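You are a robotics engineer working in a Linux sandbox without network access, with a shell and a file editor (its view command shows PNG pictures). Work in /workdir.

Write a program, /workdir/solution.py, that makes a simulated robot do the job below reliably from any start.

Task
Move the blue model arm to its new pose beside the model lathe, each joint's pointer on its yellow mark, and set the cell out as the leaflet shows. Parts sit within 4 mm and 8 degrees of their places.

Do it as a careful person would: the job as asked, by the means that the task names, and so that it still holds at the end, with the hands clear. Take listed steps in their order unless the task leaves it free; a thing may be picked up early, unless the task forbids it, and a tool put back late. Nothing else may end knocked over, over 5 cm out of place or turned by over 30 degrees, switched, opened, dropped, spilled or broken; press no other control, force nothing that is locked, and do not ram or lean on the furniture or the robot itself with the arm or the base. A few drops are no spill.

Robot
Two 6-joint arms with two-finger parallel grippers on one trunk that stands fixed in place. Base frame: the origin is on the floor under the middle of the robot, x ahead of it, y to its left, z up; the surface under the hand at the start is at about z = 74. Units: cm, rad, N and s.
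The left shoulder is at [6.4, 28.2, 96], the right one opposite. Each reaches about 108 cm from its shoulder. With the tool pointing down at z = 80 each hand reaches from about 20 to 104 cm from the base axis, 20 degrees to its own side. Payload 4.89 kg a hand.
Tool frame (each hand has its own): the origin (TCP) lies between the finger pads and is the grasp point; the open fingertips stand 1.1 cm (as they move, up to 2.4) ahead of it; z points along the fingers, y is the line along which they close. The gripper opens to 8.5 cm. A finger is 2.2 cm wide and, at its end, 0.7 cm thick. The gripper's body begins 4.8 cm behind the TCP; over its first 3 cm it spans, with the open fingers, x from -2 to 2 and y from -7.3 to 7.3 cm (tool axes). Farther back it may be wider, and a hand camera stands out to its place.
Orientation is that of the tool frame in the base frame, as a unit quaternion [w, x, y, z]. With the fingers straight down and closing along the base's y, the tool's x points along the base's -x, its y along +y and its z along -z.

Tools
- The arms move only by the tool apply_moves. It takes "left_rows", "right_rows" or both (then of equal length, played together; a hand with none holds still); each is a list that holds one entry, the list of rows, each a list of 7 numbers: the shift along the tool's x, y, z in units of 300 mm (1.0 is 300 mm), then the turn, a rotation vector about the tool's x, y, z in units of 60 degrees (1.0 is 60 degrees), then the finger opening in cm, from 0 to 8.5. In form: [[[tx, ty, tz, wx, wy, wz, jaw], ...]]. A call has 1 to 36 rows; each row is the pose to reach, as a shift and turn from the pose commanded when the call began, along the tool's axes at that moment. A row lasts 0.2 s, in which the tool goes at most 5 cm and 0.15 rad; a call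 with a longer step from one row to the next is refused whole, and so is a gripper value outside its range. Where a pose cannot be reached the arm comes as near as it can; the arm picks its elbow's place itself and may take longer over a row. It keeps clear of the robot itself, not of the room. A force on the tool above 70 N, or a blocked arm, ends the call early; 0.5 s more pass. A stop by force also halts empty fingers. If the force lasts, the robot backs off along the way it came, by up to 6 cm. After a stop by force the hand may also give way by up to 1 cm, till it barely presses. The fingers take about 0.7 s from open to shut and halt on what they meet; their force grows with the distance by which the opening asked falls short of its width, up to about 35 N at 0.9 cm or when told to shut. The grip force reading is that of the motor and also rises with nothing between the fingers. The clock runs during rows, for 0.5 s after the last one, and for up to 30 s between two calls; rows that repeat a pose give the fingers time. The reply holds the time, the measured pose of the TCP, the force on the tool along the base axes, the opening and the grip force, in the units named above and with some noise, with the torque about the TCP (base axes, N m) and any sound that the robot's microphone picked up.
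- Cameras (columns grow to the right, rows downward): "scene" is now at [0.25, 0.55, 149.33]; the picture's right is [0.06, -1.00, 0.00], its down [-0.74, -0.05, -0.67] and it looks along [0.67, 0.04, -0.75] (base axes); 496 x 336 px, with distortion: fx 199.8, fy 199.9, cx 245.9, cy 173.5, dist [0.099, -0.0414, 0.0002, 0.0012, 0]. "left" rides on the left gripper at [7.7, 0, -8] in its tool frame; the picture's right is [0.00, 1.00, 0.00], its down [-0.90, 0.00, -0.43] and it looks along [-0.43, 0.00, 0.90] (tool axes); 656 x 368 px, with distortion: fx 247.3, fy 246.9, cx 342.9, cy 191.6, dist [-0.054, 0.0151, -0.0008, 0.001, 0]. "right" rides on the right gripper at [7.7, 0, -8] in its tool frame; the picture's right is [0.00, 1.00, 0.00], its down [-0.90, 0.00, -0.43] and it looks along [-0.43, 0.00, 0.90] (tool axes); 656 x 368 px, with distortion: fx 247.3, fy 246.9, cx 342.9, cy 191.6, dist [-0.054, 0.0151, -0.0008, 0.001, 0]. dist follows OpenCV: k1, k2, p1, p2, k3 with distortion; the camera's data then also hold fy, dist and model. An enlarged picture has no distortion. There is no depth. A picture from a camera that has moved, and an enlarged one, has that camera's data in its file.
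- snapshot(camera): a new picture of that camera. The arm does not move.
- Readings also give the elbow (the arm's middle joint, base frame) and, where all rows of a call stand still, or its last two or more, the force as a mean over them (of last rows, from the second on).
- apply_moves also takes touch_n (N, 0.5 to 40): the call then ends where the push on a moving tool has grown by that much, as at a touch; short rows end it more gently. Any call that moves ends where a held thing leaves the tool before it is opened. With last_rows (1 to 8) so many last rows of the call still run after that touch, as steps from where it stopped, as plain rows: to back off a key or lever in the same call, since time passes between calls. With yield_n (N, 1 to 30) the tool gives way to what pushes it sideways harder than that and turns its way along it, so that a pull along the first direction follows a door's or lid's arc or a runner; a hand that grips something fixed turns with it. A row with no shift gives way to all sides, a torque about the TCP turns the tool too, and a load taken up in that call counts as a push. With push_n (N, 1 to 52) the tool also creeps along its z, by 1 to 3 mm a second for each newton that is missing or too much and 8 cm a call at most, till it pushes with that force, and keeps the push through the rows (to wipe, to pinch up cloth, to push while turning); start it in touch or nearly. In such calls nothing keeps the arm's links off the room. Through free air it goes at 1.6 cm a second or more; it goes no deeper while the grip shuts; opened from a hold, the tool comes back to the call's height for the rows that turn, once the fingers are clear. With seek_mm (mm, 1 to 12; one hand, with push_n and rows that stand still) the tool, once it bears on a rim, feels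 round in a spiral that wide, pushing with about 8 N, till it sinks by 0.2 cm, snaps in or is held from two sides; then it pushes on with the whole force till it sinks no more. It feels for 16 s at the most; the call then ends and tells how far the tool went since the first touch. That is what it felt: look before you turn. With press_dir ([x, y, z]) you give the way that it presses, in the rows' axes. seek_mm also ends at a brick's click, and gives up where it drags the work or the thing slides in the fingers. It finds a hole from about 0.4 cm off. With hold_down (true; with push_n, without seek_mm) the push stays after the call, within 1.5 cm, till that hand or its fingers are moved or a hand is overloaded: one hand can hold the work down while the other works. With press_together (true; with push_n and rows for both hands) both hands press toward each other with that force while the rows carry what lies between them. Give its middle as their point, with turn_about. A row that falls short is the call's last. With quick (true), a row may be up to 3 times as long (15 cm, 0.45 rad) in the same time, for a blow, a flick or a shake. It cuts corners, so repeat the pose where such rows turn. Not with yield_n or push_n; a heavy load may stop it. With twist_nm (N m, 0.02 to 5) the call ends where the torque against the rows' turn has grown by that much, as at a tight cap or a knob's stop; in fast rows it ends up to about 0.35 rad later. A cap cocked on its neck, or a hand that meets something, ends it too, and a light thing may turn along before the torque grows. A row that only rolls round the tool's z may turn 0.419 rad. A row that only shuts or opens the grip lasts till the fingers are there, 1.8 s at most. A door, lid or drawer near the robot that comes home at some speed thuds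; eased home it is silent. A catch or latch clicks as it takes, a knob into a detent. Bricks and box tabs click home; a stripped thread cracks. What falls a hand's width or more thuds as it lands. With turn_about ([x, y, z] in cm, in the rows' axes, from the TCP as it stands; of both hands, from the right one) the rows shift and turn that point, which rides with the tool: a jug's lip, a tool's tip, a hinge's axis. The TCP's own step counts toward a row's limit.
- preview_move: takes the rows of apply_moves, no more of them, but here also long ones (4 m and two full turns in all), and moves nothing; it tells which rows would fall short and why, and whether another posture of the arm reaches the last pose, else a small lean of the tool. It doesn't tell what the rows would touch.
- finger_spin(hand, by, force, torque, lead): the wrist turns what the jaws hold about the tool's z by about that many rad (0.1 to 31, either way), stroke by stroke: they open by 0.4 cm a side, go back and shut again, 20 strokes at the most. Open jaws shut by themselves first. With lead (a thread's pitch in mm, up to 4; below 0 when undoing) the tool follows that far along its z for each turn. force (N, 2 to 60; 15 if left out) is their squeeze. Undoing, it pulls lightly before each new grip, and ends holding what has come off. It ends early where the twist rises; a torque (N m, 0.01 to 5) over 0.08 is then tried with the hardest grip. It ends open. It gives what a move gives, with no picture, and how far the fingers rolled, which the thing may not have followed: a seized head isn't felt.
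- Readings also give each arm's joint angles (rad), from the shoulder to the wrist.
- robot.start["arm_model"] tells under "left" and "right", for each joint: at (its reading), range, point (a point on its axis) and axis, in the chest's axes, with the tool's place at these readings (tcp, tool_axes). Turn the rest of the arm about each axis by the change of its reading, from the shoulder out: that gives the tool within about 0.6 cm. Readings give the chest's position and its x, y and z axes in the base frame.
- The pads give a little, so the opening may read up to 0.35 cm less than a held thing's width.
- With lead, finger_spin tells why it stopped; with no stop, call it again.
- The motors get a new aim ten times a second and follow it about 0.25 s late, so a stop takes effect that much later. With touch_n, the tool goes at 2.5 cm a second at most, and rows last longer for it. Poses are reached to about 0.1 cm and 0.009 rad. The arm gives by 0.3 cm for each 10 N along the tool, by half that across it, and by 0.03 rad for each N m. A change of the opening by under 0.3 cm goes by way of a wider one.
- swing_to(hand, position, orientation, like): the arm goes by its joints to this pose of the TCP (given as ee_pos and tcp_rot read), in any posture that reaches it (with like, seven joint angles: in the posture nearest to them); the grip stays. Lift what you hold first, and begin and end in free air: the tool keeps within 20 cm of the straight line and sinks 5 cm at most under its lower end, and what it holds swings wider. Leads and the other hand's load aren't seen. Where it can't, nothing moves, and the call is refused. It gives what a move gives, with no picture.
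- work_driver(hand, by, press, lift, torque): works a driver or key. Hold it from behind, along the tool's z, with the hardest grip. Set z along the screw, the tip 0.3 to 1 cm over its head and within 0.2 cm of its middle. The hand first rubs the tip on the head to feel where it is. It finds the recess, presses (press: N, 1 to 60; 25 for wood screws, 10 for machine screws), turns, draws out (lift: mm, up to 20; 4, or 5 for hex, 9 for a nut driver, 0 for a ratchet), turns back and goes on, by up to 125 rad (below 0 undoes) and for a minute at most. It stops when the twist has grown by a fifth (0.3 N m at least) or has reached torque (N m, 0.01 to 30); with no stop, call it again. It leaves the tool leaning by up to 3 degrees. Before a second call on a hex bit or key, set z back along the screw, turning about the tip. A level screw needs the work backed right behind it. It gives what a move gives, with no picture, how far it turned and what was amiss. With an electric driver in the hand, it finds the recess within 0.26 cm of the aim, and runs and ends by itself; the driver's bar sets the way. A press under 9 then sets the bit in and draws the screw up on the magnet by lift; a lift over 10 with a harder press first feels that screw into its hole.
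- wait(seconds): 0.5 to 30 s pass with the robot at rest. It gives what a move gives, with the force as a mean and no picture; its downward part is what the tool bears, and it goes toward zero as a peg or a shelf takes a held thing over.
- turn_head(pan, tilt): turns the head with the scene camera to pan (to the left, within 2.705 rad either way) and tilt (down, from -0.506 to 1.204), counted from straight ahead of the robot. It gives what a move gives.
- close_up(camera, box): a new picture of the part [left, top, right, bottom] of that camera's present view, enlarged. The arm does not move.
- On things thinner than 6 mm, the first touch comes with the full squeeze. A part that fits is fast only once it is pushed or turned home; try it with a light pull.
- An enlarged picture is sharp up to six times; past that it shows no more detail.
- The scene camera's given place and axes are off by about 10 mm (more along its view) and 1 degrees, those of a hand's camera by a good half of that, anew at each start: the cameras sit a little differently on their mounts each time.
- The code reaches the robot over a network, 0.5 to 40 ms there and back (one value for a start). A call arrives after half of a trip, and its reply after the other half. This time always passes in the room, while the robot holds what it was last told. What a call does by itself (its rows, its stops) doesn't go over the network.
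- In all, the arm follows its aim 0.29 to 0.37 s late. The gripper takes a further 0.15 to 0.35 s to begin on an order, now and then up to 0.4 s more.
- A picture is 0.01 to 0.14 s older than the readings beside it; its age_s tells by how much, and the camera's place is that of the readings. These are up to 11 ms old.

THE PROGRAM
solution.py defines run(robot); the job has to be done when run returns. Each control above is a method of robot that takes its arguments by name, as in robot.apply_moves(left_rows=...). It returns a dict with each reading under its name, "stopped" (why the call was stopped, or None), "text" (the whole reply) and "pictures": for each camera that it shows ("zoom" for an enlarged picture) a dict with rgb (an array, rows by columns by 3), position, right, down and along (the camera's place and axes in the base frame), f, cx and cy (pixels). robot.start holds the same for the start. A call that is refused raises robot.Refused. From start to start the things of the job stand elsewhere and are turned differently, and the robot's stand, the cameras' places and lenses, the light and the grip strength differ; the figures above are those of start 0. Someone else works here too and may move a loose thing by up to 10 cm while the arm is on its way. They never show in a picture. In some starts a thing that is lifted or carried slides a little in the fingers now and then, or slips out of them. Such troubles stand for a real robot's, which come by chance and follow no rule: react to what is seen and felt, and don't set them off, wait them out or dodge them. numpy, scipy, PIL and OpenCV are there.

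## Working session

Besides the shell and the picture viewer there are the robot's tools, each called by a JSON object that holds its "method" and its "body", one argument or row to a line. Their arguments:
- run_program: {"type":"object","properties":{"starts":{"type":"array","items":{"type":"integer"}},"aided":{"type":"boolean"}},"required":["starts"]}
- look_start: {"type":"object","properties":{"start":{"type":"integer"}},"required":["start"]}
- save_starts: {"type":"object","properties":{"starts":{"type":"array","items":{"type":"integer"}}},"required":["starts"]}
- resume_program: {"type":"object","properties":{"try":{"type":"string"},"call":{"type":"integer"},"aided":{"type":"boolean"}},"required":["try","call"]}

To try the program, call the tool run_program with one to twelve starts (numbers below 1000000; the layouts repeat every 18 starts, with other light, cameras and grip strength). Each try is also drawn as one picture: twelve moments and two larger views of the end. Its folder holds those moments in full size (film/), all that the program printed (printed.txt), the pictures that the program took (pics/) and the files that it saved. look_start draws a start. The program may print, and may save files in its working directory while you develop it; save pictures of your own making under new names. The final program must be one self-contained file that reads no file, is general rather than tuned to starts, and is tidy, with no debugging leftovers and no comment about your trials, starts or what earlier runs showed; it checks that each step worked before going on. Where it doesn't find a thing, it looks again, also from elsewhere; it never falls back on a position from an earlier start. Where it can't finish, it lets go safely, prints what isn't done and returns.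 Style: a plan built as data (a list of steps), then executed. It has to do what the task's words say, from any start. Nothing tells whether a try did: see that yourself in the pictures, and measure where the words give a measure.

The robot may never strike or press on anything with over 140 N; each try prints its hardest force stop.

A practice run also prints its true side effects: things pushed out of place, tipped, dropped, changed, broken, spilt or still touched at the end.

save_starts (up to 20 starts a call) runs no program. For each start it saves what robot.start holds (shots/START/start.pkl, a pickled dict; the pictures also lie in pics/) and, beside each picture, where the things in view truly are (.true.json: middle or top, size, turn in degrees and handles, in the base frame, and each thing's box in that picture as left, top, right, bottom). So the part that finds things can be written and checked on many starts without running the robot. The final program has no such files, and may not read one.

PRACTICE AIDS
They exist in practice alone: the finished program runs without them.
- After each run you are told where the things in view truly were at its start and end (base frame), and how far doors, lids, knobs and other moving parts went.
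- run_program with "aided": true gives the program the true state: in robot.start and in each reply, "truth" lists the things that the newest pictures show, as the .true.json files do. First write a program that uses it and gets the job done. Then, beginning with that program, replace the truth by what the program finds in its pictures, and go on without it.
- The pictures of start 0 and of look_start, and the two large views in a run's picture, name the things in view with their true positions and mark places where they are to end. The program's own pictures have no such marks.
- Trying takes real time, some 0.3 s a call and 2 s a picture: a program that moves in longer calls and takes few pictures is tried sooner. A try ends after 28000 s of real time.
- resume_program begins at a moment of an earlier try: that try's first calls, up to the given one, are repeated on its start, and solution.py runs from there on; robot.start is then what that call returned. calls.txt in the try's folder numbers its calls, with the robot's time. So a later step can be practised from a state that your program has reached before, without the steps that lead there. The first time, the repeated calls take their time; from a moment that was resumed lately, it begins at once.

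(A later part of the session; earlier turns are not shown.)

```bash
cd /workdir && cat dev/p4_*.py dev/p5_*.py
```

```text
# ---------------------------------------------------------------- the robot's arms

SIDES = {"left": 1, "right": -1}
SHOULDER = np.array([6.0, 42.0, 96.0])
UPPER_ARM, FOREARM, WRIST_ASIDE, WRIST_AHEAD, WRIST_TO_TCP = 42.5, 39.2, 13.4, 10.0, 24.2
JOINT_RANGES = np.array([[-170, -95, 18, -66, 20, -175], [170, 112, 164, 273, 150, 175]])
ROWS_PER_CALL, REST_ROWS = 36, 3
GRIP = 17.0     # the squeeze, in N, that holds any of the parts; a much harder one may crush them
FREE, CARRYING, GENTLE = (3.8, 7.8), (2.2, 6.0), (1.0, 3.5)   # cm and degrees per row at the most


def posture(side, tools):
    """For each tool pose the six joint angles, and the places of the joints along the arm."""
    mirror = np.array([1, SIDES[side], 1])
    x, z = tools[:, :3, 0] * mirror, tools[:, :3, 2] * mirror
    wrist = tools[:, :3, 3] * mirror - WRIST_TO_TCP * z - SHOULDER
    pan = np.arctan2(wrist[:, 1], wrist[:, 0]) + np.arcsin((WRIST_ASIDE / norm(wrist[:, :2])).clip(max=1))
    ahead = np.c_[np.cos(pan), np.sin(pan), 0 * pan]
    aside = np.c_[-np.sin(pan), np.cos(pan), 0 * pan]
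    axis = np.cross(z, aside)
    axis /= norm(axis)[:, None]
    end = wrist - WRIST_AHEAD * axis + WRIST_ASIDE * aside
    bend = np.arccos(((dot(end, end) - UPPER_ARM ** 2 - FOREARM ** 2) / (2 * UPPER_ARM * FOREARM)).clip(-1, 1))
    lift = (np.arctan2(dot(end, ahead), end[:, 2])
            - np.arctan2(FOREARM * np.sin(bend), UPPER_ARM + FOREARM * np.cos(bend)))
    elbow = UPPER_ARM * (np.sin(lift)[:, None] * ahead + np.cos(lift)[:, None] * [0, 0, 1])
    angles = np.c_[-pan, lift, bend, lift + bend + np.pi / 2 - np.arctan2(dot(axis, ahead), axis[:, 2]),
                   np.arccos(-dot(z, aside)), np.arctan2(dot(np.cross(axis, x), z), -dot(axis, x))]
    inward = WRIST_ASIDE * aside
    joints = np.stack([-inward, elbow - inward, elbow, end, end - inward, wrist], 1)
    return np.degrees(angles), (joints + SHOULDER) * mirror


def ease(side, tools):
    """How many degrees the joints keep from their ends at each tool pose; below zero if it is out of reach."""
    angles = posture(side, tools)[0]
    return np.minimum(angles - JOINT_RANGES[0], JOINT_RANGES[1] - angles).min(1)


def gripper_balls(gap):
    """Balls (x, y, z, radius) that enclose the gripper, in the tool's frame."""
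    tip = 5.715 * np.sqrt(1 - (0.655 - (8.5 - gap) / 11.43) ** 2) - 3.22
    finger = [(x, gap / 2 + 0.55, tip - z, 0.6) for x in (-0.55, 0.55) for z in (0.55, 1.6, 2.7)]
    finger += [(0, gap / 2 + 1.25, tip - 4.0, 1.25), (0, gap / 3 + 3.0, -4.7, 1.6),
               (0, gap / 6 + 4.3, -7.5, 1.9), (0, 1.8, -6.8, 2.0)]
    rest = [(0, 0, z, 3.9) for z in (-11, -14.5, -18, -21)]
    rest += [(-4.4, 0, -10.2, 2.7), (8.6, 0, -10, 2.4), (5.5, 0, -12.5, 2.2)]
    return np.array(finger + [(x, -y, z, r) for x, y, z, r in finger] + rest)


def skin_of_balls(balls):
    ways = grid(*[[-1, 0, 1]] * 3)
    ways = ways[ways.any(1)]
    return (balls[:, None, :3] + balls[:, None, 3:] * ways / norm(ways)[:, None]).reshape(-1, 3)


def underside(pose, points):
    """Those of a frame's points that are the lowest in their columns, with the frame at this pose."""
    columns = np.round(carry(pose, points)[:, :2] / 1.2)
    order = np.argsort(carry(pose, points)[:, 2])
    return points[order[np.unique(columns[order], axis=0, return_index=True)[1]]]


def arm_balls(side, tools, gap):
    """The middles of balls that enclose a whole arm at each of the tool poses, and their radii."""
    joints = posture(side, tools)[1]
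    gripper = gripper_balls(gap)
    middles, radii = [carry(tools, gripper[:, :3])], list(gripper[:, 3])
    for i, (count, radius) in enumerate([(7, 6.8), (2, 7.0), (7, 5.5), (3, 5.6), (2, 5.4)]):
        parts = np.linspace(0, 1, count + 1)[1:, None]
        middles.append(joints[:, i, None] + parts * (joints[:, i + 1] - joints[:, i])[:, None])
        radii += [radius] * count
    return np.concatenate(middles, 1), np.array(radii)


def coordinates(side, tools):
    """For each tool pose its place, its lean about two level axes of its own, and its yaw as the wrist counts it."""
    angles = posture(side, tools)[0]
    swing = np.cross([0, 0, -1], tools[:, :3, 2])
    swing *= (np.arccos(-tools[:, 2, 2].clip(-1, 1)) / np.maximum(norm(swing), 1e-9))[:, None]
    upright = Rotation.from_rotvec(-swing).as_matrix() @ tools[:, :3, :3]
    about = SIDES[side] * (angles[:, 5] - angles[:, 0])
    yaw = about + wrap(np.degrees(np.arctan2(-upright[:, 0, 1], upright[:, 1, 1])) - about)
    own = Rotation.from_rotvec(np.outer(-yaw, [0, 0, 1]), degrees=True).apply(np.degrees(swing))
    return np.c_[tools[:, :3, 3], own[:, :2], yaw]


def tools_at(places):
    """The reverse of coordinates."""
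    poses = np.tile(np.eye(4), (len(places), 1, 1))
    poses[:, :3, :3] = (Rotation.from_rotvec(places[:, 5:] * [0, 0, 1], degrees=True)
                        * Rotation.from_rotvec(places[:, 3:] * [1, 1, 0], degrees=True)).as_matrix()
    poses[:, :3, 3] = places[:, :3]
    return poses @ tool_down(0)


def straight(side, start, end):
    """The way between two tool poses, turning as the wrist can: poses for the parts of it gone."""
    first, last = coordinates(side, np.array([start, end]))
    return lambda parts: tools_at(first + np.outer(parts, last - first))


def extent(way):
    """The length and the turn that a way would have if it went at its greatest rates throughout."""
    poses = way(np.linspace(0, 1, 9))
    cosines = ((poses[:-1, :3, :3] * poses[1:, :3, :3]).sum((1, 2)) - 1) / 2
    lengths, angles = norm(np.diff(poses[:, :3, 3], axis=0)), np.degrees(np.arccos(cosines.clip(-1, 1)))
    return 8 * np.array([lengths.max(), angles.max()])


def stations(way, pitch=(1.2, 5.0)):
    """Poses along a way, at most so many cm and degrees apart."""
    return way(np.linspace(0, 1, 2 + int((extent(way) / pitch).max())))


class Link:
    """The line to the robot; it keeps the newest readings."""

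    def __init__(self, robot):
        self.robot = robot
        self.readings = dict(robot.start)

    def call(self, control, **arguments):
        try:
            reply = getattr(self.robot, control)(**arguments)
        except self.robot.Refused as refusal:
            raise Trouble(f"{control} was refused: {refusal}") from None
        self.readings.update(reply)
        return reply


class Hand:
    """One of the robot's hands.  Rows count from the commanded pose, which aim keeps track of."""

    def __init__(self, link, side):
        self.link, self.side = link, side
        self.aim = self.pose
        self.rest = shift(34, SIDES[side] * 47, 110) @ tool_down(0)
        self.opening = min(self.gap, 8.5)
        self.holds = self.grasp = None      # the name of the part that its fingers are round, and how
        self.load = None                    # the pose in the tool's frame of the part that it carries

    @property
    def pose(self):
        w, x, y, z = self.link.readings[self.side + "_tcp_rot"]
        pose = shift(*self.link.readings[self.side + "_ee_pos"])
        pose[:3, :3] = Rotation.from_quat([x, y, z, w]).as_matrix()
        return pose

    @property
    def gap(self):
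        return self.link.readings[self.side + "_finger_gap"]

    @property
    def pinches(self):
        return self.gap > self.opening + 0.18

    @property
    def force(self):
        return np.array(self.link.readings[self.side + "_force"], float)

    def balls(self):
        middles, radii = arm_balls(self.side, self.pose[None], self.gap)
        return middles[0], radii

    def send(self, poses, **options):
        """Run one row for each pose; tell whether all of them ran."""
        back = inverse(self.aim)
        rows = [[*(step_of(back @ pose) / np.repeat([30, 60], 3)).tolist(), float(self.opening)] for pose in poses]
        stopped = self.link.call("apply_moves", **{self.side + "_rows": [rows]}, **options)["stopped"]
        distance, angle = apart(poses[-1], self.pose)
        if stopped or "push_n" in options or distance > 1.5 or angle > 5:
            self.aim = self.pose
            return not stopped and "push_n" in options
        self.aim = poses[-1]
        if norm(self.force) < 8 and not self.pinches:
            self.aim = self.aim @ nudge(0.15 * step_of(inverse(self.aim) @ self.pose))
        return True

    def glide(self, way, pace, settle=True, **options):
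        """Go along a way, starting and stopping softly; tell whether its end was reached."""
        size = extent(way)
        count = int(np.ceil(1.5 * (size / pace).max())) + 1
        if count > ROWS_PER_CALL - REST_ROWS or size[1] > 170:
            return (self.glide(lambda parts: way(parts / 2), pace, False, **options)
                    and self.glide(lambda parts: way(0.5 + parts / 2), pace, settle, **options))
        parts = np.r_[np.arange(1, count + 1) / count, np.ones(REST_ROWS if settle else 0)]
        return self.send(way(parts * parts * (3 - 2 * parts)), **options)

    def go(self, *poses, pace=GENTLE, **options):
        for pose in poses:
            if not self.glide(straight(self.side, self.aim, pose), pace, pose is poses[-1], **options):
                raise Trouble(self.link.readings["stopped"] or f"the {self.side} hand fell short of its aim")

    def set_fingers(self, opening):
        self.opening = opening
        self.send([self.aim] * 6)

    def squeeze(self, width):
        """Close the fingers on something about so wide, no harder than need be."""
        for short in (0.45, 0.77, 1.1):
            self.set_fingers(max(width - short, 0.0))
            if self.link.readings[self.side + "_grasp_force"] > GRIP:
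                break


# ---------------------------------------------------------------- pictures

LATTICE, FAR = 3, 200.0     # the pitch in pixels of the rays cast through a picture, and their depth


def pose_of_picture(picture):
    pose = shift(*picture["position"])
    axes = np.column_stack([picture["right"], picture["down"], picture["along"]])
    pose[:3, :3] = Rotation.from_matrix(axes).as_matrix()
    return pose


def sample(image, pixels):
    """The image's values at pixels given in an array of rows by columns by 2."""
    return cv2.remap(image, pixels.astype(np.float32), None, cv2.INTER_LINEAR, borderMode=cv2.BORDER_REPLICATE)


def in_sight(eye, points, balls, others):
    """Which of the points have neither one of the balls nor one of the other things between them and the eye."""
    middles, radii = balls[0] - eye, balls[1]
    outside = norm(middles) > radii + 1
    middles, radii, rays = middles[outside], radii[outside], points - eye
    along, length = rays @ middles.T, dot(rays, rays)[:, None]
    nearest = (along / length).clip(0, 1)
    free = (dot(middles, middles) - 2 * nearest * along + nearest ** 2 * length > radii ** 2).all(1)
    for other in others:
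        free[free] = ~other.body.hides(eye, points[free], 0.15)
    return free


class Camera:
    """A camera, with what is learnt of it: how it truly sits on its mount, and how it sees the board's grey."""

    def __init__(self, link, name, hand=None):
        picture = link.robot.start["pictures"][name]
        self.link, self.name, self.hand = link, name, hand
        self.focal, self.centre = picture["f"], np.array([picture["cx"], picture["cy"]])
        self.size = np.array(picture["rgb"].shape[1::-1])
        self.seat = (inverse(hand.pose) if hand else np.eye(4)) @ pose_of_picture(picture)
        self.mount = np.eye(4)
        self.white = np.zeros(3)

    @property
    def pose(self):
        return (self.hand.pose if self.hand else np.eye(4)) @ self.seat @ self.mount

    def viewpoint(self, target, azimuth, elevation, distance):
        """The tool pose from which the camera sees the target clear of the fingers."""
        sight = shift(*target) @ turn("z", azimuth + 90) @ turn("x", 90 + elevation) @ shift(z=-distance)
        return sight @ turn("x", -10) @ inverse(self.seat @ self.mount)

    def shoot(self, points, balls):
        """An enlarged picture of the points, or None if they are out of view."""
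        seen = carry(inverse(self.pose), points)
        pixels = self.focal * seen[:, :2] / np.maximum(seen[:, 2:], 1) + self.centre
        low, high = pixels.min(0).clip(0, self.size), pixels.max(0).clip(0, self.size)
        if (high - low).min() < 4:
            return None
        half = np.clip(0.52 * (high - low), self.size[1] / 10, self.size / 2)
        middle = np.clip((low + high) / 2, half, self.size - half)
        frame = np.round(np.r_[middle - half, middle + half]).astype(int).tolist()
        return View(self, self.link.call("close_up", camera=self.name, box=frame)["pictures"]["zoom"], balls)


class View:
    """A picture without distortion, and the balls that enclosed the robot when it was taken."""

    def __init__(self, camera, picture, balls):
        self.camera, self.balls = camera, balls
        self.given = pose_of_picture(picture)
        if camera.hand:     # the hand's reading tells the camera's place better than the picture does
            self.given[:3, 3] = camera.hand.pose[:3, 3] - self.given[:3, :3] @ inverse(camera.seat)[:3, 3]
        self.focal, self.centre = picture["f"], np.array([picture["cx"], picture["cy"]])
        self.size = np.array(picture["rgb"].shape[1::-1])
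        self.tone = cv2.GaussianBlur(np.log(picture["rgb"].astype(np.float32) + 20), (0, 0), 0.6)

    @property
    def pose(self):
        return self.given @ self.camera.mount

    @property
    def eye(self):
        return self.pose[:3, 3]

    @cached_property
    def lattice(self):
        """The far ends of rays all over the picture, and which of them pass the robot."""
        pixels = grid(*[np.arange(0, size, LATTICE) for size in self.size[::-1]])[:, ::-1]
        ends = carry(self.pose, FAR * np.c_[(pixels - self.centre) / self.focal, np.ones(len(pixels))])
        return ends, self.shows(ends)

    def project(self, seen):
        """The pixels of points given in the camera's frame."""
        return self.focal * seen[..., :2] / np.maximum(seen[..., 2:], 1e-3) + self.centre

    def pixels(self, points):
        return self.project(carry(inverse(self.pose), points))

    def tones(self, points):
        return sample(self.tone, self.pixels(points)[None])[0]

    def shows(self, points, others=()):
        """Which of the points are in the picture, with neither the robot nor other things before them."""
        pixels = self.pixels(points)
        return ((pixels > 3) & (pixels < self.size - 4)).all(-1) & in_sight(self.eye, points, self.balls, others)

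    def crossings(self, pixels, across, scale, reach, ink):
        """Where edges, or inked lines, cross each pixel's normal: three offsets in cm, and their strengths."""
        pitch = max(0.6 / np.median(scale), reach / 14)
        steps = int(np.ceil(reach / pitch)) + 3
        offsets = np.arange(-steps, steps + 1) * pitch
        line = pixels[:, None] + across[:, None] * np.outer(scale, offsets)[..., None]
        beside = (across[:, ::-1] * [-1, 1] * np.maximum(1.0, 0.05 * scale)[:, None])[:, None]
        profile = sum(sample(self.tone, line + k * beside) for k in range(-2, 3)) / 5
        if ink:
            grey, gap = profile.mean(2), min(max(2, round(0.1 / pitch)), steps - 2)
            rises = np.array([np.roll(grey, gap, 1), np.roll(grey, -gap, 1)]) - grey
            response = np.where(rises.min(0) > 0.01, rises.mean(0), 0)
        else:
            gap = 2
            response = norm(sum(np.roll(profile, k, 1) / k for k in (-2, -1, 1, 2))) / 2.6
        before, after = np.roll(response, 1, 1), np.roll(response, -1, 1)
        peak = (response > before) & (response >= after) & (response > 0.025)
        peak[:, :gap + 1] = peak[:, -gap - 1:] = False
        exact = offsets + pitch * (after - before) / np.maximum(2 * (2 * response - before - after), 1e-6)
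        best = np.argsort(-response * peak, 1)[:, :3]
        strength = np.take_along_axis(response * peak, best, 1)
        return np.take_along_axis(exact, best, 1), strength / (strength + (0.04 if ink else 0.1))


# ---------------------------------------------------------------- fitting models to pictures

def printed_lines():
    """Points on the outlines printed on the board, and points a little further on."""
    lines = []
    for model in FLAT_ON_BOARD:
        for place in model.places:
            outline = box("dark", model.foot[0] + 0.155, model.foot[1] + 0.155, 1e-3, shift(*place))
            lines.append(outline.edges(None, 0.3)[::2])
    angles = spread(0, 2 * np.pi, 0.1)[:, None] + [0, 0.003]
    lines.append(np.stack([np.cos(angles), np.sin(angles), 0 * angles], -1) * PARKED_RADIUS + [*PARKED, 0])
    return np.vstack(lines)


def visible_marks(thing, view, others, ink):
    """The marks that the view should show, in the frames of their links, and those links."""
    if ink:
        sets = [(printed_lines(), 0)]
    else:
        pitch = np.clip(thing.body.radius / 16, 0.25, 0.8)
        sets = [(solid.edges(carry(inverse(thing.links[solid.link]), [view.eye])[0], pitch), solid.link)
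                for solid in thing.model.solids if solid.fine < view.focal / norm(thing.body.middle - view.eye)]
    marks = np.vstack([pairs for pairs, _ in sets])
    links = np.concatenate([np.full(len(pairs), link) for pairs, link in sets])
    points = carry(thing.links[links], marks)[:, 0]
    shown = view.shows(points, others) & ~thing.body.hides(view.eye, points, -0.03)
    return marks[shown], links[shown]


def fit(thing, views, others, slack, reaches, cameras=(), ink=False):
    """Move a thing till its edges lie on those in the views; also the mounts of the cameras named.

    slack tells how far off its shift (three numbers), its turn (three) and its joints (four) may be.
    The result is the thing and, for each view and link, the number of marks looked for and the number found.
    """
    slack = np.r_[thing.freedom(slack), np.tile([1.0] * 3 + [0.8] * 3, len(cameras))]
    free = np.flatnonzero(slack)
    mounts = [camera.mount for camera in cameras]

    def posed(x):
        for i, camera in enumerate(cameras):
            camera.mount = mounts[i] @ nudge(x[10 + 6 * i:])
        return thing.varied(x)

    x, counts = np.zeros(len(slack)), np.zeros((len(views), len(thing.links), 2))
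    for reach in reaches:
        trial = posed(x)
        sought = [visible_marks(trial, view, others, ink) for view in views]
        seen = []
        for step in [0, *np.eye(len(x))[free] * 1e-3]:
            links = posed(x + step).links
            seen.append([carry((inverse(view.pose) @ links)[on], marks) for view, (marks, on) in zip(views, sought)])
        found = []
        for i, view in enumerate(views):
            pixels = np.array([view.project(state[i]) for state in seen])
            distance, way = norm(seen[0][i][:, 0]), pixels[0, :, 1] - pixels[0, :, 0]
            clear = norm(way) * distance > 0.0025 * view.focal
            if clear.any():
                pixels, distance, way = pixels[:, clear, 0], distance[clear], way[clear]
                across, scale = way[:, ::-1] * [-1, 1] / norm(way)[:, None], view.focal / distance
                found.append((dot(pixels[1:] - pixels[0], across).T / scale[:, None] / 1e-3,
                              *view.crossings(pixels[0], across, scale, reach, ink), distance,
                              np.c_[np.full(len(way), i), sought[i][1][clear]]))
        if not found:
            return posed(x), counts
        slopes, offsets, strengths, distance, owner = map(np.concatenate, zip(*found))
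        step = np.zeros(len(free))
        for width in reach * np.geomspace(0.7, 0.2, 8):
            pull = strengths * np.exp(-0.5 * ((offsets - (slopes @ step)[:, None]) / width) ** 2)
            aim = dot(pull, offsets) / np.maximum(pull.sum(1), 1e-9)
            weight = pull.sum(1).clip(max=1) / (0.06 + 0.003 * distance) ** 2
            step = np.linalg.solve(slopes.T * weight @ slopes + np.diag(slack[free] ** -2),
                                   slopes.T @ (weight * aim) - x[free] / slack[free] ** 2)
        x[free] += step
    miss = np.abs(offsets - (slopes @ step)[:, None])
    met = ((miss < 0.05 + 0.001 * distance[:, None]) & (strengths > 0.25)).any(1)
    np.add.at(counts, tuple(owner.T), np.c_[np.ones(len(met)), met])
    return posed(x), counts


def support(counts):
    """The part of the marks looked for that was found; it is less if they were few, or if a link lacks its own."""
    sought, found = counts.sum(0).T
    return min(found.sum() / max(sought.sum(), 40), 0.25 + np.min((found + 8) / (sought + 8)))


def spot_board(view):
    """The board's rough pose: where a rectangle of its size is paler within than the brown table without."""
    rim = [([x, -15, 0], [0, 1, 0]) for x in spread(-20, 20, 3)]
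    rim += [([22 * side, y, 0], [-side, 0, 0]) for side in (-1, 1) for y in spread(-14, 7, 3)]
    pairs = np.array([[np.add(point, np.multiply(inward, sign * depth)) for sign in (1, -1)]
                      for point, inward in rim for depth in (1, 2.5, 4)]).reshape(-1, 3)
    middles = grid(np.arange(45, 95), np.arange(-30, 31), [BOARD_HEIGHT])
    pale = view.tone @ np.float32([-1, 0, 1.6])
    best = (-np.inf, None)
    for yaw in range(-126, -53, 3):
        values = sample(pale, view.pixels(middles[:, None] + carry(turn("z", yaw), pairs)))
        contrast = (values[:, ::2] - values[:, 1::2]).clip(-0.4, 0.4).mean(1)
        if contrast.max() > best[0]:
            best = (contrast.max(), shift(*middles[contrast.argmax()]) @ turn("z", yaw))
    return best[1]
```

```bash
cd /workdir && cat dev/p6_*.py dev/p7_*.py
```

```text
# ---------------------------------------------------------------- finding things by their colours

# A tone's three shades: how much redder than blue, less green than both, and brighter it is than the board.
SHADES = np.float32([[1, 0, -1], [0.5, -1, 0.5], [1 / 3, 1 / 3, 1 / 3]]).T
COLOURS = {     # the shades of each colour, and how far they stray
    "table": ((0.30, 0.035, -0.50), (0.06, 0.025, 0.22)),
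    "board": ((0.00, 0.00, -0.05), (0.03, 0.015, 0.17)),
    "light": ((0.03, 0.00, -0.25), (0.06, 0.02, 0.35)),
    "grey": ((-0.03, 0.01, -0.55), (0.06, 0.02, 0.33)),
    "dark": ((-0.12, 0.04, -0.85), (0.09, 0.03, 0.33)),
    "blue": ((-0.72, 0.08, -0.75), (0.25, 0.05, 0.36)),
    "yellow": ((1.05, -0.33, -0.45), (0.35, 0.17, 0.36)),
}


def palette(model):
    return [list(COLOURS).index(solid.colour) for solid in model.solids]


class Sight:
    """How strongly each pixel of a view speaks for each colour, against what is known to lie there."""

    def __init__(self, view, ground, others):
        self.view = view
        shades = (view.tone[::LATTICE, ::LATTICE] - view.camera.white) @ SHADES
        likely = np.array([np.log((1 + norm((shades - mean) / stray) ** 2 / 4) ** -3 / np.prod(stray))
                           for mean, stray in COLOURS.values()])
        ends, free = view.lattice
        parts = np.array([thing.body.reached(view.eye, ends) for thing in (*ground, *others)])
        parts = parts.reshape(-1, *shades.shape[:2])
        backdrop = likely[:5].max(0)
        for thing, here in zip((*ground, *others), (parts == parts.min(0)) & (parts < 1)):
            known = likely[:, here][palette(thing.model)].max(0)
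            backdrop[here] = known if thing in ground else np.maximum(known, backdrop[here])
        self.odds = (likely - backdrop).clip(-2, 2)
        self.depth = np.pad((FAR * parts.min(0).clip(max=1) + 1)[1:-1, 1:-1], 1) * free.reshape(backdrop.shape)

    def at(self, seen, colours):
        """The odds for these colours at points in the camera's frame, and which of the points show."""
        pixels = (self.view.project(seen) / LATTICE + 0.5).astype(int)
        row, column = pixels[..., 1].clip(0, len(self.depth) - 1), pixels[..., 0].clip(0, len(self.depth[0]) - 1)
        shown = (self.depth[row, column] > seen[..., 2]) & (seen[..., 2] > 1)
        return self.odds[colours, row, column] * shown, shown


def facets(thing, eye):
    """Points evenly spread over what the eye sees of a thing: points, colours, links and the area of each."""
    body = thing.body
    ticks = spread(-1.1 * body.radius, 1.1 * body.radius, np.clip(body.radius / 11, 0.3, 0.8))
    plane = np.linalg.svd([body.middle - eye])[2][1:]
    rays = body.middle - eye + grid(ticks, ticks) @ turn("z", 27)[:2, :2] @ plane
    parts = body.entries(eye, eye + rays)
    hit = np.isfinite(parts.min(0))
    colours, links = np.array([palette(thing.model), [s.link for s in thing.model.solids]])[:, parts.argmin(0)[hit]]
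    return eye + parts.min(0)[hit, None] * rays[hit], colours, links, (ticks[1] - ticks[0]) ** 2


def likeness(thing, sights, variants):
    """For each variant of the thing's link poses, the summed odds for it and the area on which they rest."""
    moves = variants @ np.linalg.inv(thing.links)
    sums = np.zeros((2, len(variants)))
    for sight in sights:
        points, colours, links, area = facets(thing, sight.view.eye)
        for link in np.unique(links):
            seen = carry(inverse(sight.view.pose) @ moves[:, link], points[links == link])
            sums += area * np.sum(sight.at(seen, colours[links == link]), -1)
    return sums


def sweep(thing, rest, sights, spots):
    """The thing in one of its rests on the best of some spots that lie close together, and the odds for it."""
    best = (0.0, None)
    colour = palette(thing.model)[0]
    feet = [sight.at(carry(inverse(sight.view.pose), spots + [0, 0, 0.6]), colour)[0] for sight in sights]
    spots = spots[np.sum(feet, 0) > 0]
    if not len(spots):
        return best
    middle = spots.mean(0)
    for yaw in range(0, 360 // thing.model.alike, 15):
        trial = replace(thing, pose=shift(*middle) @ turn("z", yaw) @ rest)
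        variants = np.tile(trial.links, (len(spots), 1, 1, 1))
        variants[:, :, :3, 3] += (spots - middle)[:, None]
        odds = likeness(trial, sights, variants)[0]
        if odds.max() > best[0]:
            best = (odds.max(), replace(thing, pose=variants[odds.argmax(), 0]))
    return best


def polish(thing, sights, slack):
    """Move a thing, by about slack, to where the colours bear it out best."""
    slack = thing.freedom(slack)
    chance = np.random.default_rng(0)
    for scale in np.geomspace(1, 0.2, 6):
        steps = scale * slack * chance.normal(size=(30 * np.count_nonzero(slack), 10))
        odds = likeness(thing, sights, np.array([thing.varied(step).links for step in steps]))[0]
        thing = thing.varied(steps[np.argsort(-odds)[:6]].mean(0))
    return thing


def bend(arm, joint, views, others):
    """The model arm with a joint turned, even far, to where the edges of the limb beyond it are plainly found."""
    limb = replace(arm, model=replace(ARM, solids=[solid for solid in ARM.solids if solid.link == max(joint + 1, 2)]))
    turning = np.arange(len(JOINTS)) == joint
    best = 0.55
    for angle in sorted(range(-64, 65, 8), key=abs):
        trial, counts = fit(replace(limb, angles=limb.angles + turning * angle), views, others,
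                            [0.15, 0.15, 0.1, 0, 0, 0, *(5 * turning)], [0.5, 0.25, 0.12])
        if support(counts) > best + 0.02:
            best, arm = support(counts), replace(arm, angles=trial.angles)
    return arm


def testimony(thing, signs, views, others):
    """For each view and sign, 1 if the sign is there, -1 if it is not, and 0 if its place does not show."""
    points = np.array([carry(thing.links[sign.link], [sign.on, sign.beside]) for sign in signs]).reshape(-1, 3)
    votes = []
    for view in views:
        shown = view.shows(points, others) & ~thing.body.hides(view.eye, points + 0.005 * (view.eye - points), -0.03)
        tones = view.tones(points)
        contrast = dot(tones[::2] - tones[1::2], np.array([sign.differs for sign in signs]))
        votes.append((contrast - 1).clip(-1, 1) * shown[::2] * shown[1::2])
    return np.array(votes)


def face(thing, views, others, known):
    """The thing turned as its signs tell, and whether they leave no doubt; a known turn yields only if they do."""
    model = thing.model
    if model is ARM:
        ways = [thing.varied(np.array([0, 0, 0, 0, 0, 1, -1, 0, 0, 0]) * wrap(DETENT * k)) for k in range(24)]
    else:
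        ways = [replace(thing, pose=thing.pose @ turn("z", 360 * k / model.alike))
                for k in range(model.alike // model.same)]
    if len(ways) == 1:
        return thing, True
    votes = np.array([testimony(way, model.signs, views, others).sum() for way in ways])
    plain = votes.max() > 0.5 and votes.max() - np.median(np.sort(votes)[:-1]) > 0.9
    best = 0 if known and not (plain and votes[0] < -0.5) else votes.argmax()
    return ways[best], plain and votes[best] > 0.5


def dial_ring(arm, joint, angles):
    """The points that a joint's pointer would point at, at these angles, on either side of the arm."""
    links = np.array([arm_links(np.where(np.arange(4) == joint, angle, arm.angles))[joint + 1] for angle in angles])
    return carry(arm.pose @ links, np.multiply(DIALS[joint], [(1, 1, 1), (1, -1, 1)])).reshape(-1, 3)


def read_dial(arm, joint, view, others):
    """The angle of the detent at which a joint's yellow mark stands, or None if the view does not show it plainly."""
    if joint:
        hub = replace(ARM, solids=[solid for solid in ARM.solids if solid.link == joint][-2:])
        arm = replace(fit(replace(arm, model=hub), [view], others, [0.15] * 3, [0.25, 0.15, 0.1])[0], model=ARM)
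    angles = np.arange(-180.0, 180)
    points = dial_ring(arm, joint, angles)
    shown = view.shows(points, others) & ~arm.body.hides(view.eye, points + 0.005 * (view.eye - points), -0.03)
    redness = (view.tones(points) - view.camera.white) @ SHADES[:, 0]
    yellow = (shown & (redness > 0.35)).reshape(-1, 2).any(1)
    if not 6 <= yellow.sum() <= 36:
        return None
    middle = np.exp(1j * np.radians(angles[yellow])).mean()
    angle = np.angle(middle, deg=True)
    detent = DETENT * round(angle / DETENT)
    whole = shown.reshape(-1, 2).any(1)[np.abs(wrap(angles - angle)) < 20].all()
    return detent if whole and abs(middle) > 0.97 and abs(angle - detent) < DETENT / 3 else None

# ---------------------------------------------------------------- the cell as it is known

ROOMY, TIGHT = 2.5, 0.6     # the clearance that is sought, and the least that will do
OVER_ALL = BOARD_HEIGHT + TALLEST + 4       # at this height the tool passes over any loose part
STRIDE = np.array([1, 1, 1, 0.25, 0.25, 0.18])      # how many cm a unit of each tool coordinate counts for
SKIM = 2.0                  # how high a part is carried over what lies beneath it


def cheapest_way(costs, is_clear, patience):
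    """The nodes after the first on a cheap way from node 0 to node 1, and its cost; legs are checked as needed."""
    to_go = 1.3 * dijkstra(costs, indices=1)
    costs = costs.copy()
    costs[:, 0] = np.inf
    ways, spent = {0: []}, {0: 0.0}
    for _ in range(patience):
        reached = list(ways)
        totals = np.array(list(spent.values()))[:, None] + costs[reached] + to_go
        row, node = np.unravel_index(totals.argmin(), totals.shape)
        if np.isinf(totals[row, node]):
            break
        last = reached[row]
        if is_clear(last, node):
            ways[node], spent[node] = ways[last] + [node], spent[last] + costs[last, node]
            costs[:, node] = np.inf
            if node == 1:
                return ways[1], spent[1]
        costs[last, node] = np.inf
    return [], np.inf


class Cell:
    """What is known of the table, and how to move and look about in it."""

    def __init__(self, robot):
        self.link = Link(robot)
        self.hands = [Hand(self.link, side) for side in SIDES]
        self.scene = Camera(self.link, "scene")
        self.cameras = {hand: Camera(self.link, hand.side, hand) for hand in self.hands}
        self.board = self.pegs = self.lowest = self.highest = None
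        self.ground, self.fixed = [], []
        self.surveys = 0            # how often the whole table has been looked over
        self.parts = {}             # each part as it was last seen
        self.missing = set(PARTS)   # the parts that have to be looked for
        self.seated = {}            # the place of each part that was seen to sit on its pegs
        self.marks = {}             # the angle of each joint's yellow mark
        self.doubtful = set()       # the parts that need a close look before they are gripped
        self.losses = Counter()     # how often each part was not found where it should have been
        self.faint = {name: [] for name in PARTS}       # the poses at which the scene camera has missed each part
        self.tried = Counter()      # how often each hand has tried each grasp
        self.chance = np.random.default_rng(0)
        self.calibrated = self.cramped = self.checked = False

    def set_board(self, pose):
        self.board = pose
        self.ground = [Thing(model, pose) for model in (BOARD, TABLE)]
        self.pegs = Thing(PEGS, pose)
        self.fixed = [Thing(model, pose) for model in (LATHE, LEAFLET)]
        self.lowest = self.relief(self.ground, 1.5, cv2.erode)
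        self.highest = self.relief([*self.ground, self.pegs], 0.5)

    def other(self, hand):
        return self.hands[1 - self.hands.index(hand)]

    def nearer(self, point):
        return self.hands[0 if point[1] > 0 else 1]

    def standing(self, *without):
        """Everything that stands up from the table, but for the parts named."""
        return self.fixed + [part for name, part in self.parts.items() if name not in without]

    def loose(self, *without):
        """The names of the parts that do not sit on their pegs, but for those named."""
        return [name for name in self.parts if name not in self.seated and name not in without]

    def spots(self, xs, ys):
        """The points of the table and the board at these x and y of the board's frame, where a part can stand."""
        spots = grid(xs, ys, [-1.2])
        spots[over_board(spots), 2] = 0
        spots = carry(self.board, spots[over_table(spots)])
        for thing in self.fixed:
            spots = spots[~thing.body.hides(self.board[:3, 3] + [0, 0, 1e4], spots + [0, 0, 0.5], 0.5)]
        return spots

    def patch(self, xs, ys, height=0.0):
        """The corners of a piece of the table, given in the board's frame."""
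        return carry(self.board, grid(xs, ys, [-1.2, height]))

    def on_board(self, pose):
        return inverse(self.board) @ pose

    # -- moving

    def clearance(self, hand, tools, opening, things, near=(), load=np.zeros((0, 3))):
        """How far the arm and its load keep from everything at each of these tool poses, up to ROOMY.

        The ground and the things in near are well known, so the distance from them counts threefold.
        """
        middles, radii = arm_balls(hand.side, tools, opening)
        others, sizes = self.other(hand).balls()
        middles = np.concatenate([middles, carry(tools, load)], 1).reshape(-1, 3)
        radii = np.tile(np.r_[radii, np.zeros(len(load))], len(tools))
        gaps = [(cdist(middles, others) - sizes).min(1) - radii]
        gaps += [3 * thing.body.clearance(middles, radii, ROOMY / 3) for thing in (*self.ground, self.pegs, *near)]
        gaps += [thing.body.clearance(middles, radii, ROOMY) for thing in things]
        return np.minimum(np.min(gaps, 0).reshape(len(tools), -1).min(1), ease(hand.side, tools) / 2 - 1.5)

    def waypoints(self, ends, count):
        """Tool coordinates through which an empty hand might pass between two ends."""
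        tops = OVER_ALL + np.array([0, 5, 11, 18, 26])
        risen = [[x, y, max(z, top), *tilt, yaw]
                 for x, y, z, *own, yaw in ends for top in tops for tilt in (own, (0, 0))]
        midway = ends[0] + np.outer(self.chance.uniform(-0.5, 1.5, count).clip(0, 1), ends[1] - ends[0])
        strays = (self.chance.normal(size=(count, 6)) + [0, 0, 1, 0, 0, 0]) * [1, 1, 1, 1.5, 1.5, 3]
        return np.vstack([risen, midway + strays * self.chance.choice([1.5, 4, 12], (count, 1))])

    def relief(self, things, margin, pick=cv2.dilate):
        """A function that gives, for points, the greatest (or else the least) height of the things round them."""
        corner, size, pitch, eye = np.array([20, -85]), np.array([200, 340]), 0.5, np.array([65, 0, 1e5])
        floor = grid(*[start + pitch * np.arange(count) for start, count in zip(corner, size)], [0])
        parts = np.min([thing.body.reached(eye, floor) for thing in things], 0).clip(max=1)
        disc = cv2.getStructuringElement(cv2.MORPH_ELLIPSE, (1 + 2 * round(margin / pitch),) * 2)
        heights = pick(np.float32(eye[2] * (1 - parts)).reshape(size), disc)

        def height(points):
            cells = ((points[..., :2] - corner) / pitch + 0.5).astype(int).clip(0, size - 1)
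            return heights[cells[..., 0], cells[..., 1]]
        return height

    def fall(self, places, foot):
        """How far a load with this foot would fall from each of these places; uneven ground counts for more."""
        foot = carry(tools_at(places), foot)
        lowest, highest = self.lowest(foot).min(1), self.highest(foot).max(1)
        return (foot[..., 2].min(1) - lowest).clip(0, 20) + 4 * (highest - lowest > 0.3)

    def low_road(self, side, ends, opening, things, load, foot):
        """Tool coordinates along the way between two ends on which a load, held level, need be lifted least."""
        low, high = ends.min(0) - [24, 12, 0, 0, 0, 90], ends.max(0) + [12, 12, 0, 0, 0, 90]
        places = grid(np.arange(low[0], high[0], 2), np.arange(low[1], high[1], 2), [0], *ends[1, 3:5, None],
                      np.arange(low[5], high[5], 15))
        places = np.vstack([[[x, y, 0, *ends[1, 3:5], yaw] for x, y, *_, yaw in ends], places])
        tools = tools_at(places)
        hull = underside(tools[0], np.vstack([load, skin_of_balls(gripper_balls(opening))]))
        points = carry(tools, hull)
        floor = SKIM + np.maximum(self.relief([*self.ground, self.pegs], 1.0)(points), self.relief(things, 2.5)(points))
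        places[:, 2] = (floor - points[..., 2]).max(1)
        fall = self.fall(places, foot)
        fall[ease(side, tools_at(places)) < 8] = 100
        pairs = KDTree(places * STRIDE * [1, 1, 0, 1, 1, 1]).query_pairs(3.5, output_type="ndarray")
        steps = (places[pairs[:, 0]] - places[pairs[:, 1]]) * STRIDE
        costs = norm(steps) + norm(steps[:, [0, 1, 5]]) * fall[pairs].mean(1) + 1e-6
        after = dijkstra(csr_matrix((costs, pairs.T), (len(places),) * 2), False, 1, True)[1]
        way = [0]
        while way[-1] != 1:
            way.append(after[way[-1]])
        road, higher = places[way], places[way]
        higher[:, 2] = cv2.dilate(road[:, 2:3], np.ones((5, 1)))[:, 0]
        return np.unique(np.vstack([road, higher]), axis=0)

    def route(self, hand, start, goal, opening, things, load=np.zeros((0, 3))):
        """The poses at the corners of a clear way between two tool poses, and its cost.

        An empty hand keeps over the loose parts, which may have been moved; a load is kept low, for it may fall.
        """
        def rooms(places):
            return self.clearance(hand, tools_at(places), opening, things, load=load)

        def is_clear(i, j):
            steps = np.linspace(nodes[i], nodes[j], 2 + int(lengths[i, j] / 1.2))
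            wanted = min(1.6, 0.8 * room[i], 0.8 * room[j], room[i], room[j]) - 0.05
            return all(rooms(steps[k::5]).min() > wanted for k in (2, 0, 4, 1, 3) if k < len(steps))

        ends = coordinates(hand.side, np.array([start, goal]))
        if rooms(ends)[1] < 0:
            return [], np.inf
        if len(load):
            heights = carry(goal, load)[:, 2]
            foot = load[heights < heights.min() + 0.3]
            road = self.low_road(hand.side, ends, opening, things, load, foot)
            choices = [road, np.vstack([road, *[road[::3] + [0, 0, rise, 0, 0, 0] for rise in (3, 9)]])]
        else:
            choices = [self.waypoints(ends, count) for count in (0, 120, 400)]
        for nodes in choices:
            nodes = np.vstack([ends, nodes])
            room = rooms(nodes)
            usable = (room > min(1.2, room[:2].min())) | (np.arange(len(nodes)) < 2)
            nodes, room = nodes[usable], room[usable]
            lengths, sideways = (cdist(nodes * scale, nodes * scale) for scale in (STRIDE, STRIDE * [1, 1, 0, 1, 1, 1]))
            risk = (ROOMY - room) / 2 + (0 if len(load) else 3 * (nodes[:, 2] < OVER_ALL - 0.1))
            risk = (risk + risk[:, None]) / 2
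            for part in spread(0, 0.5, 1 / 6) if len(load) else ():
                falls = self.fall(((1 - part) * nodes[:, None] + part * nodes).reshape(-1, 6), foot).reshape(risk.shape)
                risk += (falls + falls.T) / 6
            way, cost = cheapest_way(8 + lengths + sideways * risk, is_clear, 900)
            if way:
                return list(tools_at(nodes[way])), cost
        return [], np.inf

    def travel(self, hand, goal):
        """Take the empty hand to a pose; tell whether there was a way."""
        corners, _ = self.route(hand, hand.aim, goal, hand.opening, self.standing())
        hand.go(*corners, pace=FREE)
        return bool(corners)

    def park(self, *hands):
        for hand in hands:
            if apart(hand.aim, hand.rest)[0] > 2 and not self.travel(hand, hand.rest):
                raise Trouble(f"the {hand.side} hand has no way back to rest")

    # -- looking

    def shoot(self, camera, points):
        balls = [np.concatenate(both) for both in zip(*[hand.balls() for hand in self.hands])]
        return camera.shoot(points, balls)

    def look(self, hand, points, azimuth, elevation, distance, others=()):
        """A picture of the points, or None if there is no place near the one named from which they show.

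        At azimuth 0 the camera looks from the board's front toward its back, at 90 toward its left.
        """
        camera = self.cameras[hand]
        target = (points.min(0) + points.max(0)) / 2
        for steeper, farther in ((0, 0), (0, 6), (10, 0), (10, 6), (20, 6)):
            tool = camera.viewpoint(target, heading(self.board) + 90 + azimuth, min(elevation + steeper, 85),
                                    distance + farther)
            eye = (tool @ camera.seat)[:3, 3]
            if (in_sight(eye, points, self.other(hand).balls(), others).mean() > 0.7
                    and self.clearance(hand, tool[None], hand.opening, self.standing())[0] > 0.9 * ROOMY
                    and self.travel(hand, tool)):
                return self.shoot(camera, points)
        return None

    def look_round(self, hand, points, azimuths, elevation, distance, others, count=2):
        """Pictures of the points from up to count sides that differ well."""
        views = {}
        for azimuth in azimuths:
            if len(views) < count and all(abs(wrap(azimuth - taken)) >= 45 for taken in views):
                view = self.look(hand, points, azimuth, elevation, distance, others)
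                views.update({azimuth: view} if view else {})
        return list(views.values())
```

```bash
cd /workdir && cat dev/p8_*.py; cat dev/smoke.py
```

```text
# ---------------------------------------------------------------- keeping track of the parts

ANY_WAY = [1, 1, 0.5, 5, 5, 5, 0, 5, 5, 8]      # how far a rough pose may be off, as fit takes it
UPRIGHT = [1, 1, 0, 0, 0, 5, 0, 3, 3, 5]
SWEPT = [1, 1, 0, 0, 0, 8, 0, 20]
EXACT, SURE, FAIR = 0.85, 0.75, 0.58    # the part of a thing's edges found in a close, a sure and a passable fit
ALL_SIDES = (0, 60, -60, 30, -30, 90, -90, 130, -130, 180)


def tour(cell):
    """Pictures of the whole table from all three cameras; each tour takes them from other sides."""
    skew = (0, 25, -25)[cell.surveys % 3]
    cell.surveys += 1
    views = []
    for hand in cell.hands:
        outward = SIDES[hand.side]
        cell.park(cell.other(hand))
        middle, side = cell.patch([-22, 22], [-15, 9]), cell.patch([-21 * outward, -55 * outward], [-18, 24], 5)
        sights = [(middle, 0, 52, 42), (middle, -90, 68, 40), (middle, -140, 78, 38), (side, -90, 70, 48),
                  (side, 0, 75, 50), (side, 90, 70, 48), (middle, 90, 68, 40)]
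        views += [cell.look(hand, points, outward * azimuth + skew, elevation, distance)
                  for points, azimuth, elevation, distance in sights]
    cell.park(*cell.hands)
    views += [cell.shoot(cell.scene, cell.patch(xs, [-19, 22], 8)) for xs in ([-60, -15], [-24, 24], [15, 60])]
    return [view for view in views if view]


def survey(cell):
    """Find the board, learn from it how the cameras sit and see colours, and find the parts."""
    view = cell.shoot(cell.scene, grid([40, 100], [-45, 45], [BOARD_HEIGHT]))
    cell.set_board(spot_board(view))
    cell.set_board(fit(cell.ground[0], [view], cell.fixed, [5, 5, 0, 0, 0, 5], [3, 1.5, 0.8])[0].pose)
    cell.parts = {"unseen": Thing(Model("unseen", [box("grey", 130, (-22, 50), (0, TALLEST - 1))]), cell.board)}
    views = tour(cell)
    cell.parts = {}
    cameras = [cell.scene, *cell.cameras.values()]
    for reaches, ink in (([4, 2.5, 1.5, 0.8, 0.5], False), ([0.5, 0.3, 0.2, 0.15], True)):
        board, counts = fit(cell.ground[0], views, cell.fixed, [5, 5, 0, 0, 0, 3], reaches, cameras, ink)
        cell.set_board(board.pose)
    blank = carry(cell.board, grid(spread(-21, 21, 1), spread(-14, 2, 1), [0]))
    for camera in cameras:
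        own = [view for view in views if view.camera is camera]
        if support(counts[[view in own for view in views]]) < 0.35:
            raise Trouble(f"the {camera.name} camera does not show the board's printed outlines where they belong")
        tones = [view.tones(blank)[view.shows(blank, cell.fixed)] for view in own]
        camera.white = np.median(np.vstack(tones), 0)
    cell.calibrated = True
    search_table(cell, views)


def levelled(thing):
    """The thing at rest on the level surface under it."""
    x, y, z = thing.stand[:3, 3]
    levels = BOARD_HEIGHT + np.array([-1.2, 0, *[place[2] for place in thing.model.places]])
    level = levels[np.abs(levels - z).argmin()]
    return replace(thing, pose=shift(x, y, level) @ turn("z", heading(thing.stand)) @ thing.rest)


def credit(thing, counts, sights):
    """The support that a thing's edges give it; zero if that leaves a doubt which its colours do not settle."""
    worth = support(counts)
    odds, area = likeness(thing, sights, thing.links[None])[:, 0]
    return worth if worth > SURE or (worth > 0.4 and odds > min(3 * (SURE - worth), 0.6) * area) else 0.0


def refine(rough, sights, others, slack, scales):
    """Fit a thing from its rough pose, searching ever more widely till it fits well: its credit, and the thing."""
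    best = (0.0, None)
    for scale, reaches in [(0, [0.2, 0.12]), *[(scale, [0.5, 0.3, 0.2, 0.12]) for scale in scales]]:
        thing = polish(rough, sights, scale * np.array(slack)) if scale else rough
        thing, counts = fit(thing, [sight.view for sight in sights], others, slack, reaches)
        worth = credit(thing, counts, sights)
        if worth > best[0] + 0.03:
            best = (worth, thing)
        if best[0] > EXACT:
            break
    return best


def measure(cell, name, rough, views):
    """Fit a part to the views, at rest on level ground if it may be: its credit, and the part."""
    others = cell.standing(name)
    sights = [Sight(view, cell.ground, others) for view in views]
    if rough.model is ARM:
        for joint in (1, 0, 1, 2, 3) if name in cell.seated else (1, 2, 3):
            rough = bend(rough, joint, views[:3], others)
    worth, thing = refine(levelled(rough), sights, others, UPRIGHT, [0])
    if worth < SURE:
        more, free = refine(rough, sights, others, ANY_WAY, [0, 0.8, 2.4])
        if more > worth + 0.03:
            worth, thing = refine(levelled(free), sights, others, UPRIGHT, [0, 0.5])
            if more > worth + 0.03 and not (worth and within(thing.pose, free.pose, 0.3, 2.5)):
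                worth, thing = more, free
    return worth, thing


def note(cell, name, thing, views):
    """Note a part as it was measured, turned as the views show; tell whether they show that plainly."""
    known = thing.model is ARM or name not in cell.missing | cell.doubtful
    cell.parts[name], plain = (thing, True) if name in cell.seated else face(thing, views, cell.standing(name), known)
    return plain


def detect(cell, name, views, tiles):
    """Look for a part where it was and on some tiles of spots, upright or fallen, and note it if it is there."""
    worth, thing = measure(cell, name, cell.parts[name], views) if name in cell.parts else (0.0, None)
    if worth < FAIR:
        worth, sought = 0.0, cell.parts.get(name, Thing(PARTS[name], cell.board))
        sights = [Sight(view, cell.ground, cell.standing(name)) for view in views]
        for rest in sought.model.rests:
            rough = worth < SURE and max((sweep(sought, rest, sights, spots) for spots in tiles), key=itemgetter(0))[1]
            if rough:
                rough = polish(polish(rough, sights, SWEPT), sights, 0.8 * np.array(ANY_WAY))
                worth, thing = max((worth, thing), measure(cell, name, rough, views), key=itemgetter(0))
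    if worth:
        plain = note(cell, name, thing, views)
        cell.missing.discard(name)
        (cell.doubtful.discard if plain and worth > FAIR else cell.doubtful.add)(name)


def search_table(cell, views):
    tiles = [cell.spots(x + spread(0, 26, 1.5), y + spread(0, 26, 1.5)) for x, y in grid(range(-65, 65, 26), [-22, 4])]
    for name in PARTS:
        if name in cell.missing:
            detect(cell, name, views, tiles)


def find_missing(cell):
    """Look for each missing part round where it was last seen, and then all over the table."""
    for name in PARTS:
        if name in cell.missing and name in cell.parts:
            x, y, _ = cell.on_board(cell.parts[name].pose)[:3, 3]
            hand = cell.nearer(cell.parts[name].pose[:3, 3])
            cell.park(cell.other(hand))
            region = cell.patch([x - 15, x + 15], [y - 15, y + 15], 8)
            views = cell.look_round(hand, region, ALL_SIDES, 65, 44, [], 3)
            detect(cell, name, views, [cell.spots(x + spread(-15, 15, 1.2), y + spread(-15, 15, 1.2))])
    if cell.missing:
        search_table(cell, tour(cell))
    if cell.missing:
        raise Trouble("no picture shows the " + " or the ".join(sorted(cell.missing)))


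def lose(cell, name, seen):
    """Note that a part is not where it was thought to be, and break off."""
    cell.missing.add(name)
    cell.losses[name] += 1
    cell.seated.pop(name, None)
    raise Trouble(seen)


def review(cell, *held):
    """See by its colours and edges that each loose part, but for those held, still stands where it did."""
    view = cell.shoot(cell.scene, np.vstack([part.skin(5) for part in cell.parts.values()]))
    for name in cell.loose(*held):
        part, others = cell.parts[name], cell.standing(name)
        odds, area = likeness(part, [Sight(view, cell.ground, others)], part.links[None])[:, 0]
        edges = support(fit(part, [view], others, [0.3, 0.3, 0, 0, 0, 2], [0.3, 0.2, 0.12])[1])
        missed_before = any(within(pose, part.pose, 1, 181) for pose in cell.faint[name])
        if area > 10 and edges + 0.2 * odds / area < 0.55 and not missed_before:
            cell.faint[name].append(part.pose)
            lose(cell, name, f"the scene camera does not show the {name} where it stood")


def examine(cell, hand, name):
    """Measure a part from close by and from two sides, and note whether it sits on its pegs."""
    part, others = cell.parts[name], cell.standing(name)
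    sides = ALL_SIDES
    if part.model is ARM:
        across = heading(cell.on_board(part.links[1]))
        sides = sorted(wrap(across + np.array([0, 25, -25, 45, -45, 180, 155, 205, 135, 225])),
                       key=lambda side: abs(side) / 4 + 90 - abs(90 - abs(wrap(side - across))))
    skew, elevation = ((0, 40), (20, 50), (-20, 33))[cell.losses[name] % 3]
    round_it = (hand, part.skin(2), np.add(sides, skew), elevation, 16 + 1.2 * part.body.radius)
    views = cell.look_round(*round_it, others) or cell.look_round(*round_it, [])
    worth, part = measure(cell, name, part, views) if views else (0.0, None)
    if worth < FAIR:
        lose(cell, name, f"a close look does not show the {name} where it should be")
    if note(cell, name, part, views):
        cell.doubtful.discard(name)
    part = cell.parts[name]
    stands = cell.on_board(part.pose)
    cell.seated.pop(name, None)
    for place, way in itertools.product(part.model.places, same_ways(part.model)):
        if within(shift(*place) @ way, stands, 0.3, 7 if part.model is ARM else 4) and lean(stands) < 2:
            cell.seated[name] = place
    if part.model is ARM and name in cell.seated:
        cell.parts[name] = part.varied(np.array([0, 0, 0, 0, 0, -1, 1, 0, 0, 0]) * heading(stands))


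def same_ways(model):
    return [turn("z", 360 * k / model.same) for k in range(model.same)]


def track(cell, hand, name, thing, slack, thorough=False):
    """A part as the cameras show it from where they are, or None if it is not near the pose given.

    Unless the look is to be thorough, the hand's own camera will do if it shows the part where it is expected.
    """
    others, sights = cell.standing(name), []
    for camera in (cell.cameras[hand], cell.scene, cell.cameras[cell.other(hand)]):
        view = cell.shoot(camera, thing.skin(2))
        sights += [Sight(view, cell.ground, others)] if view else []
        if view and camera.hand is hand and not thorough:
            worth, seen = refine(thing, sights, others, slack, [0])
            if worth > SURE and within(thing.pose, seen.pose, 0.35, 2.0):
                return seen
    worth, seen = refine(thing, sights, others, slack, [0, 1, 2.5]) if sights else (0.0, None)
    return seen if worth > 0.5 else None
# replay an old record through solution.py for a crash check
import sys,pickle,runpy,os
os.makedirs('/tmp/smoke',exist_ok=True); os.chdir('/tmp/smoke')
f=open(f'/workdir/runs/{sys.argv[1]}/rec.pkl','rb'); N=int(sys.argv[2])
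class Done(BaseException): pass
class R:
    Refused=RuntimeError; start=pickle.load(f)[2]; n=0
    def __getattr__(s,name):
        def call(**k):
            R.n+=1
            if R.n>N: raise Done
            while True:
                n,kk,r=pickle.load(f)
                if n==name: return r
        return call
try: runpy.run_path('/workdir/solution.py')['run'](R())
except Done: print('ok')
```

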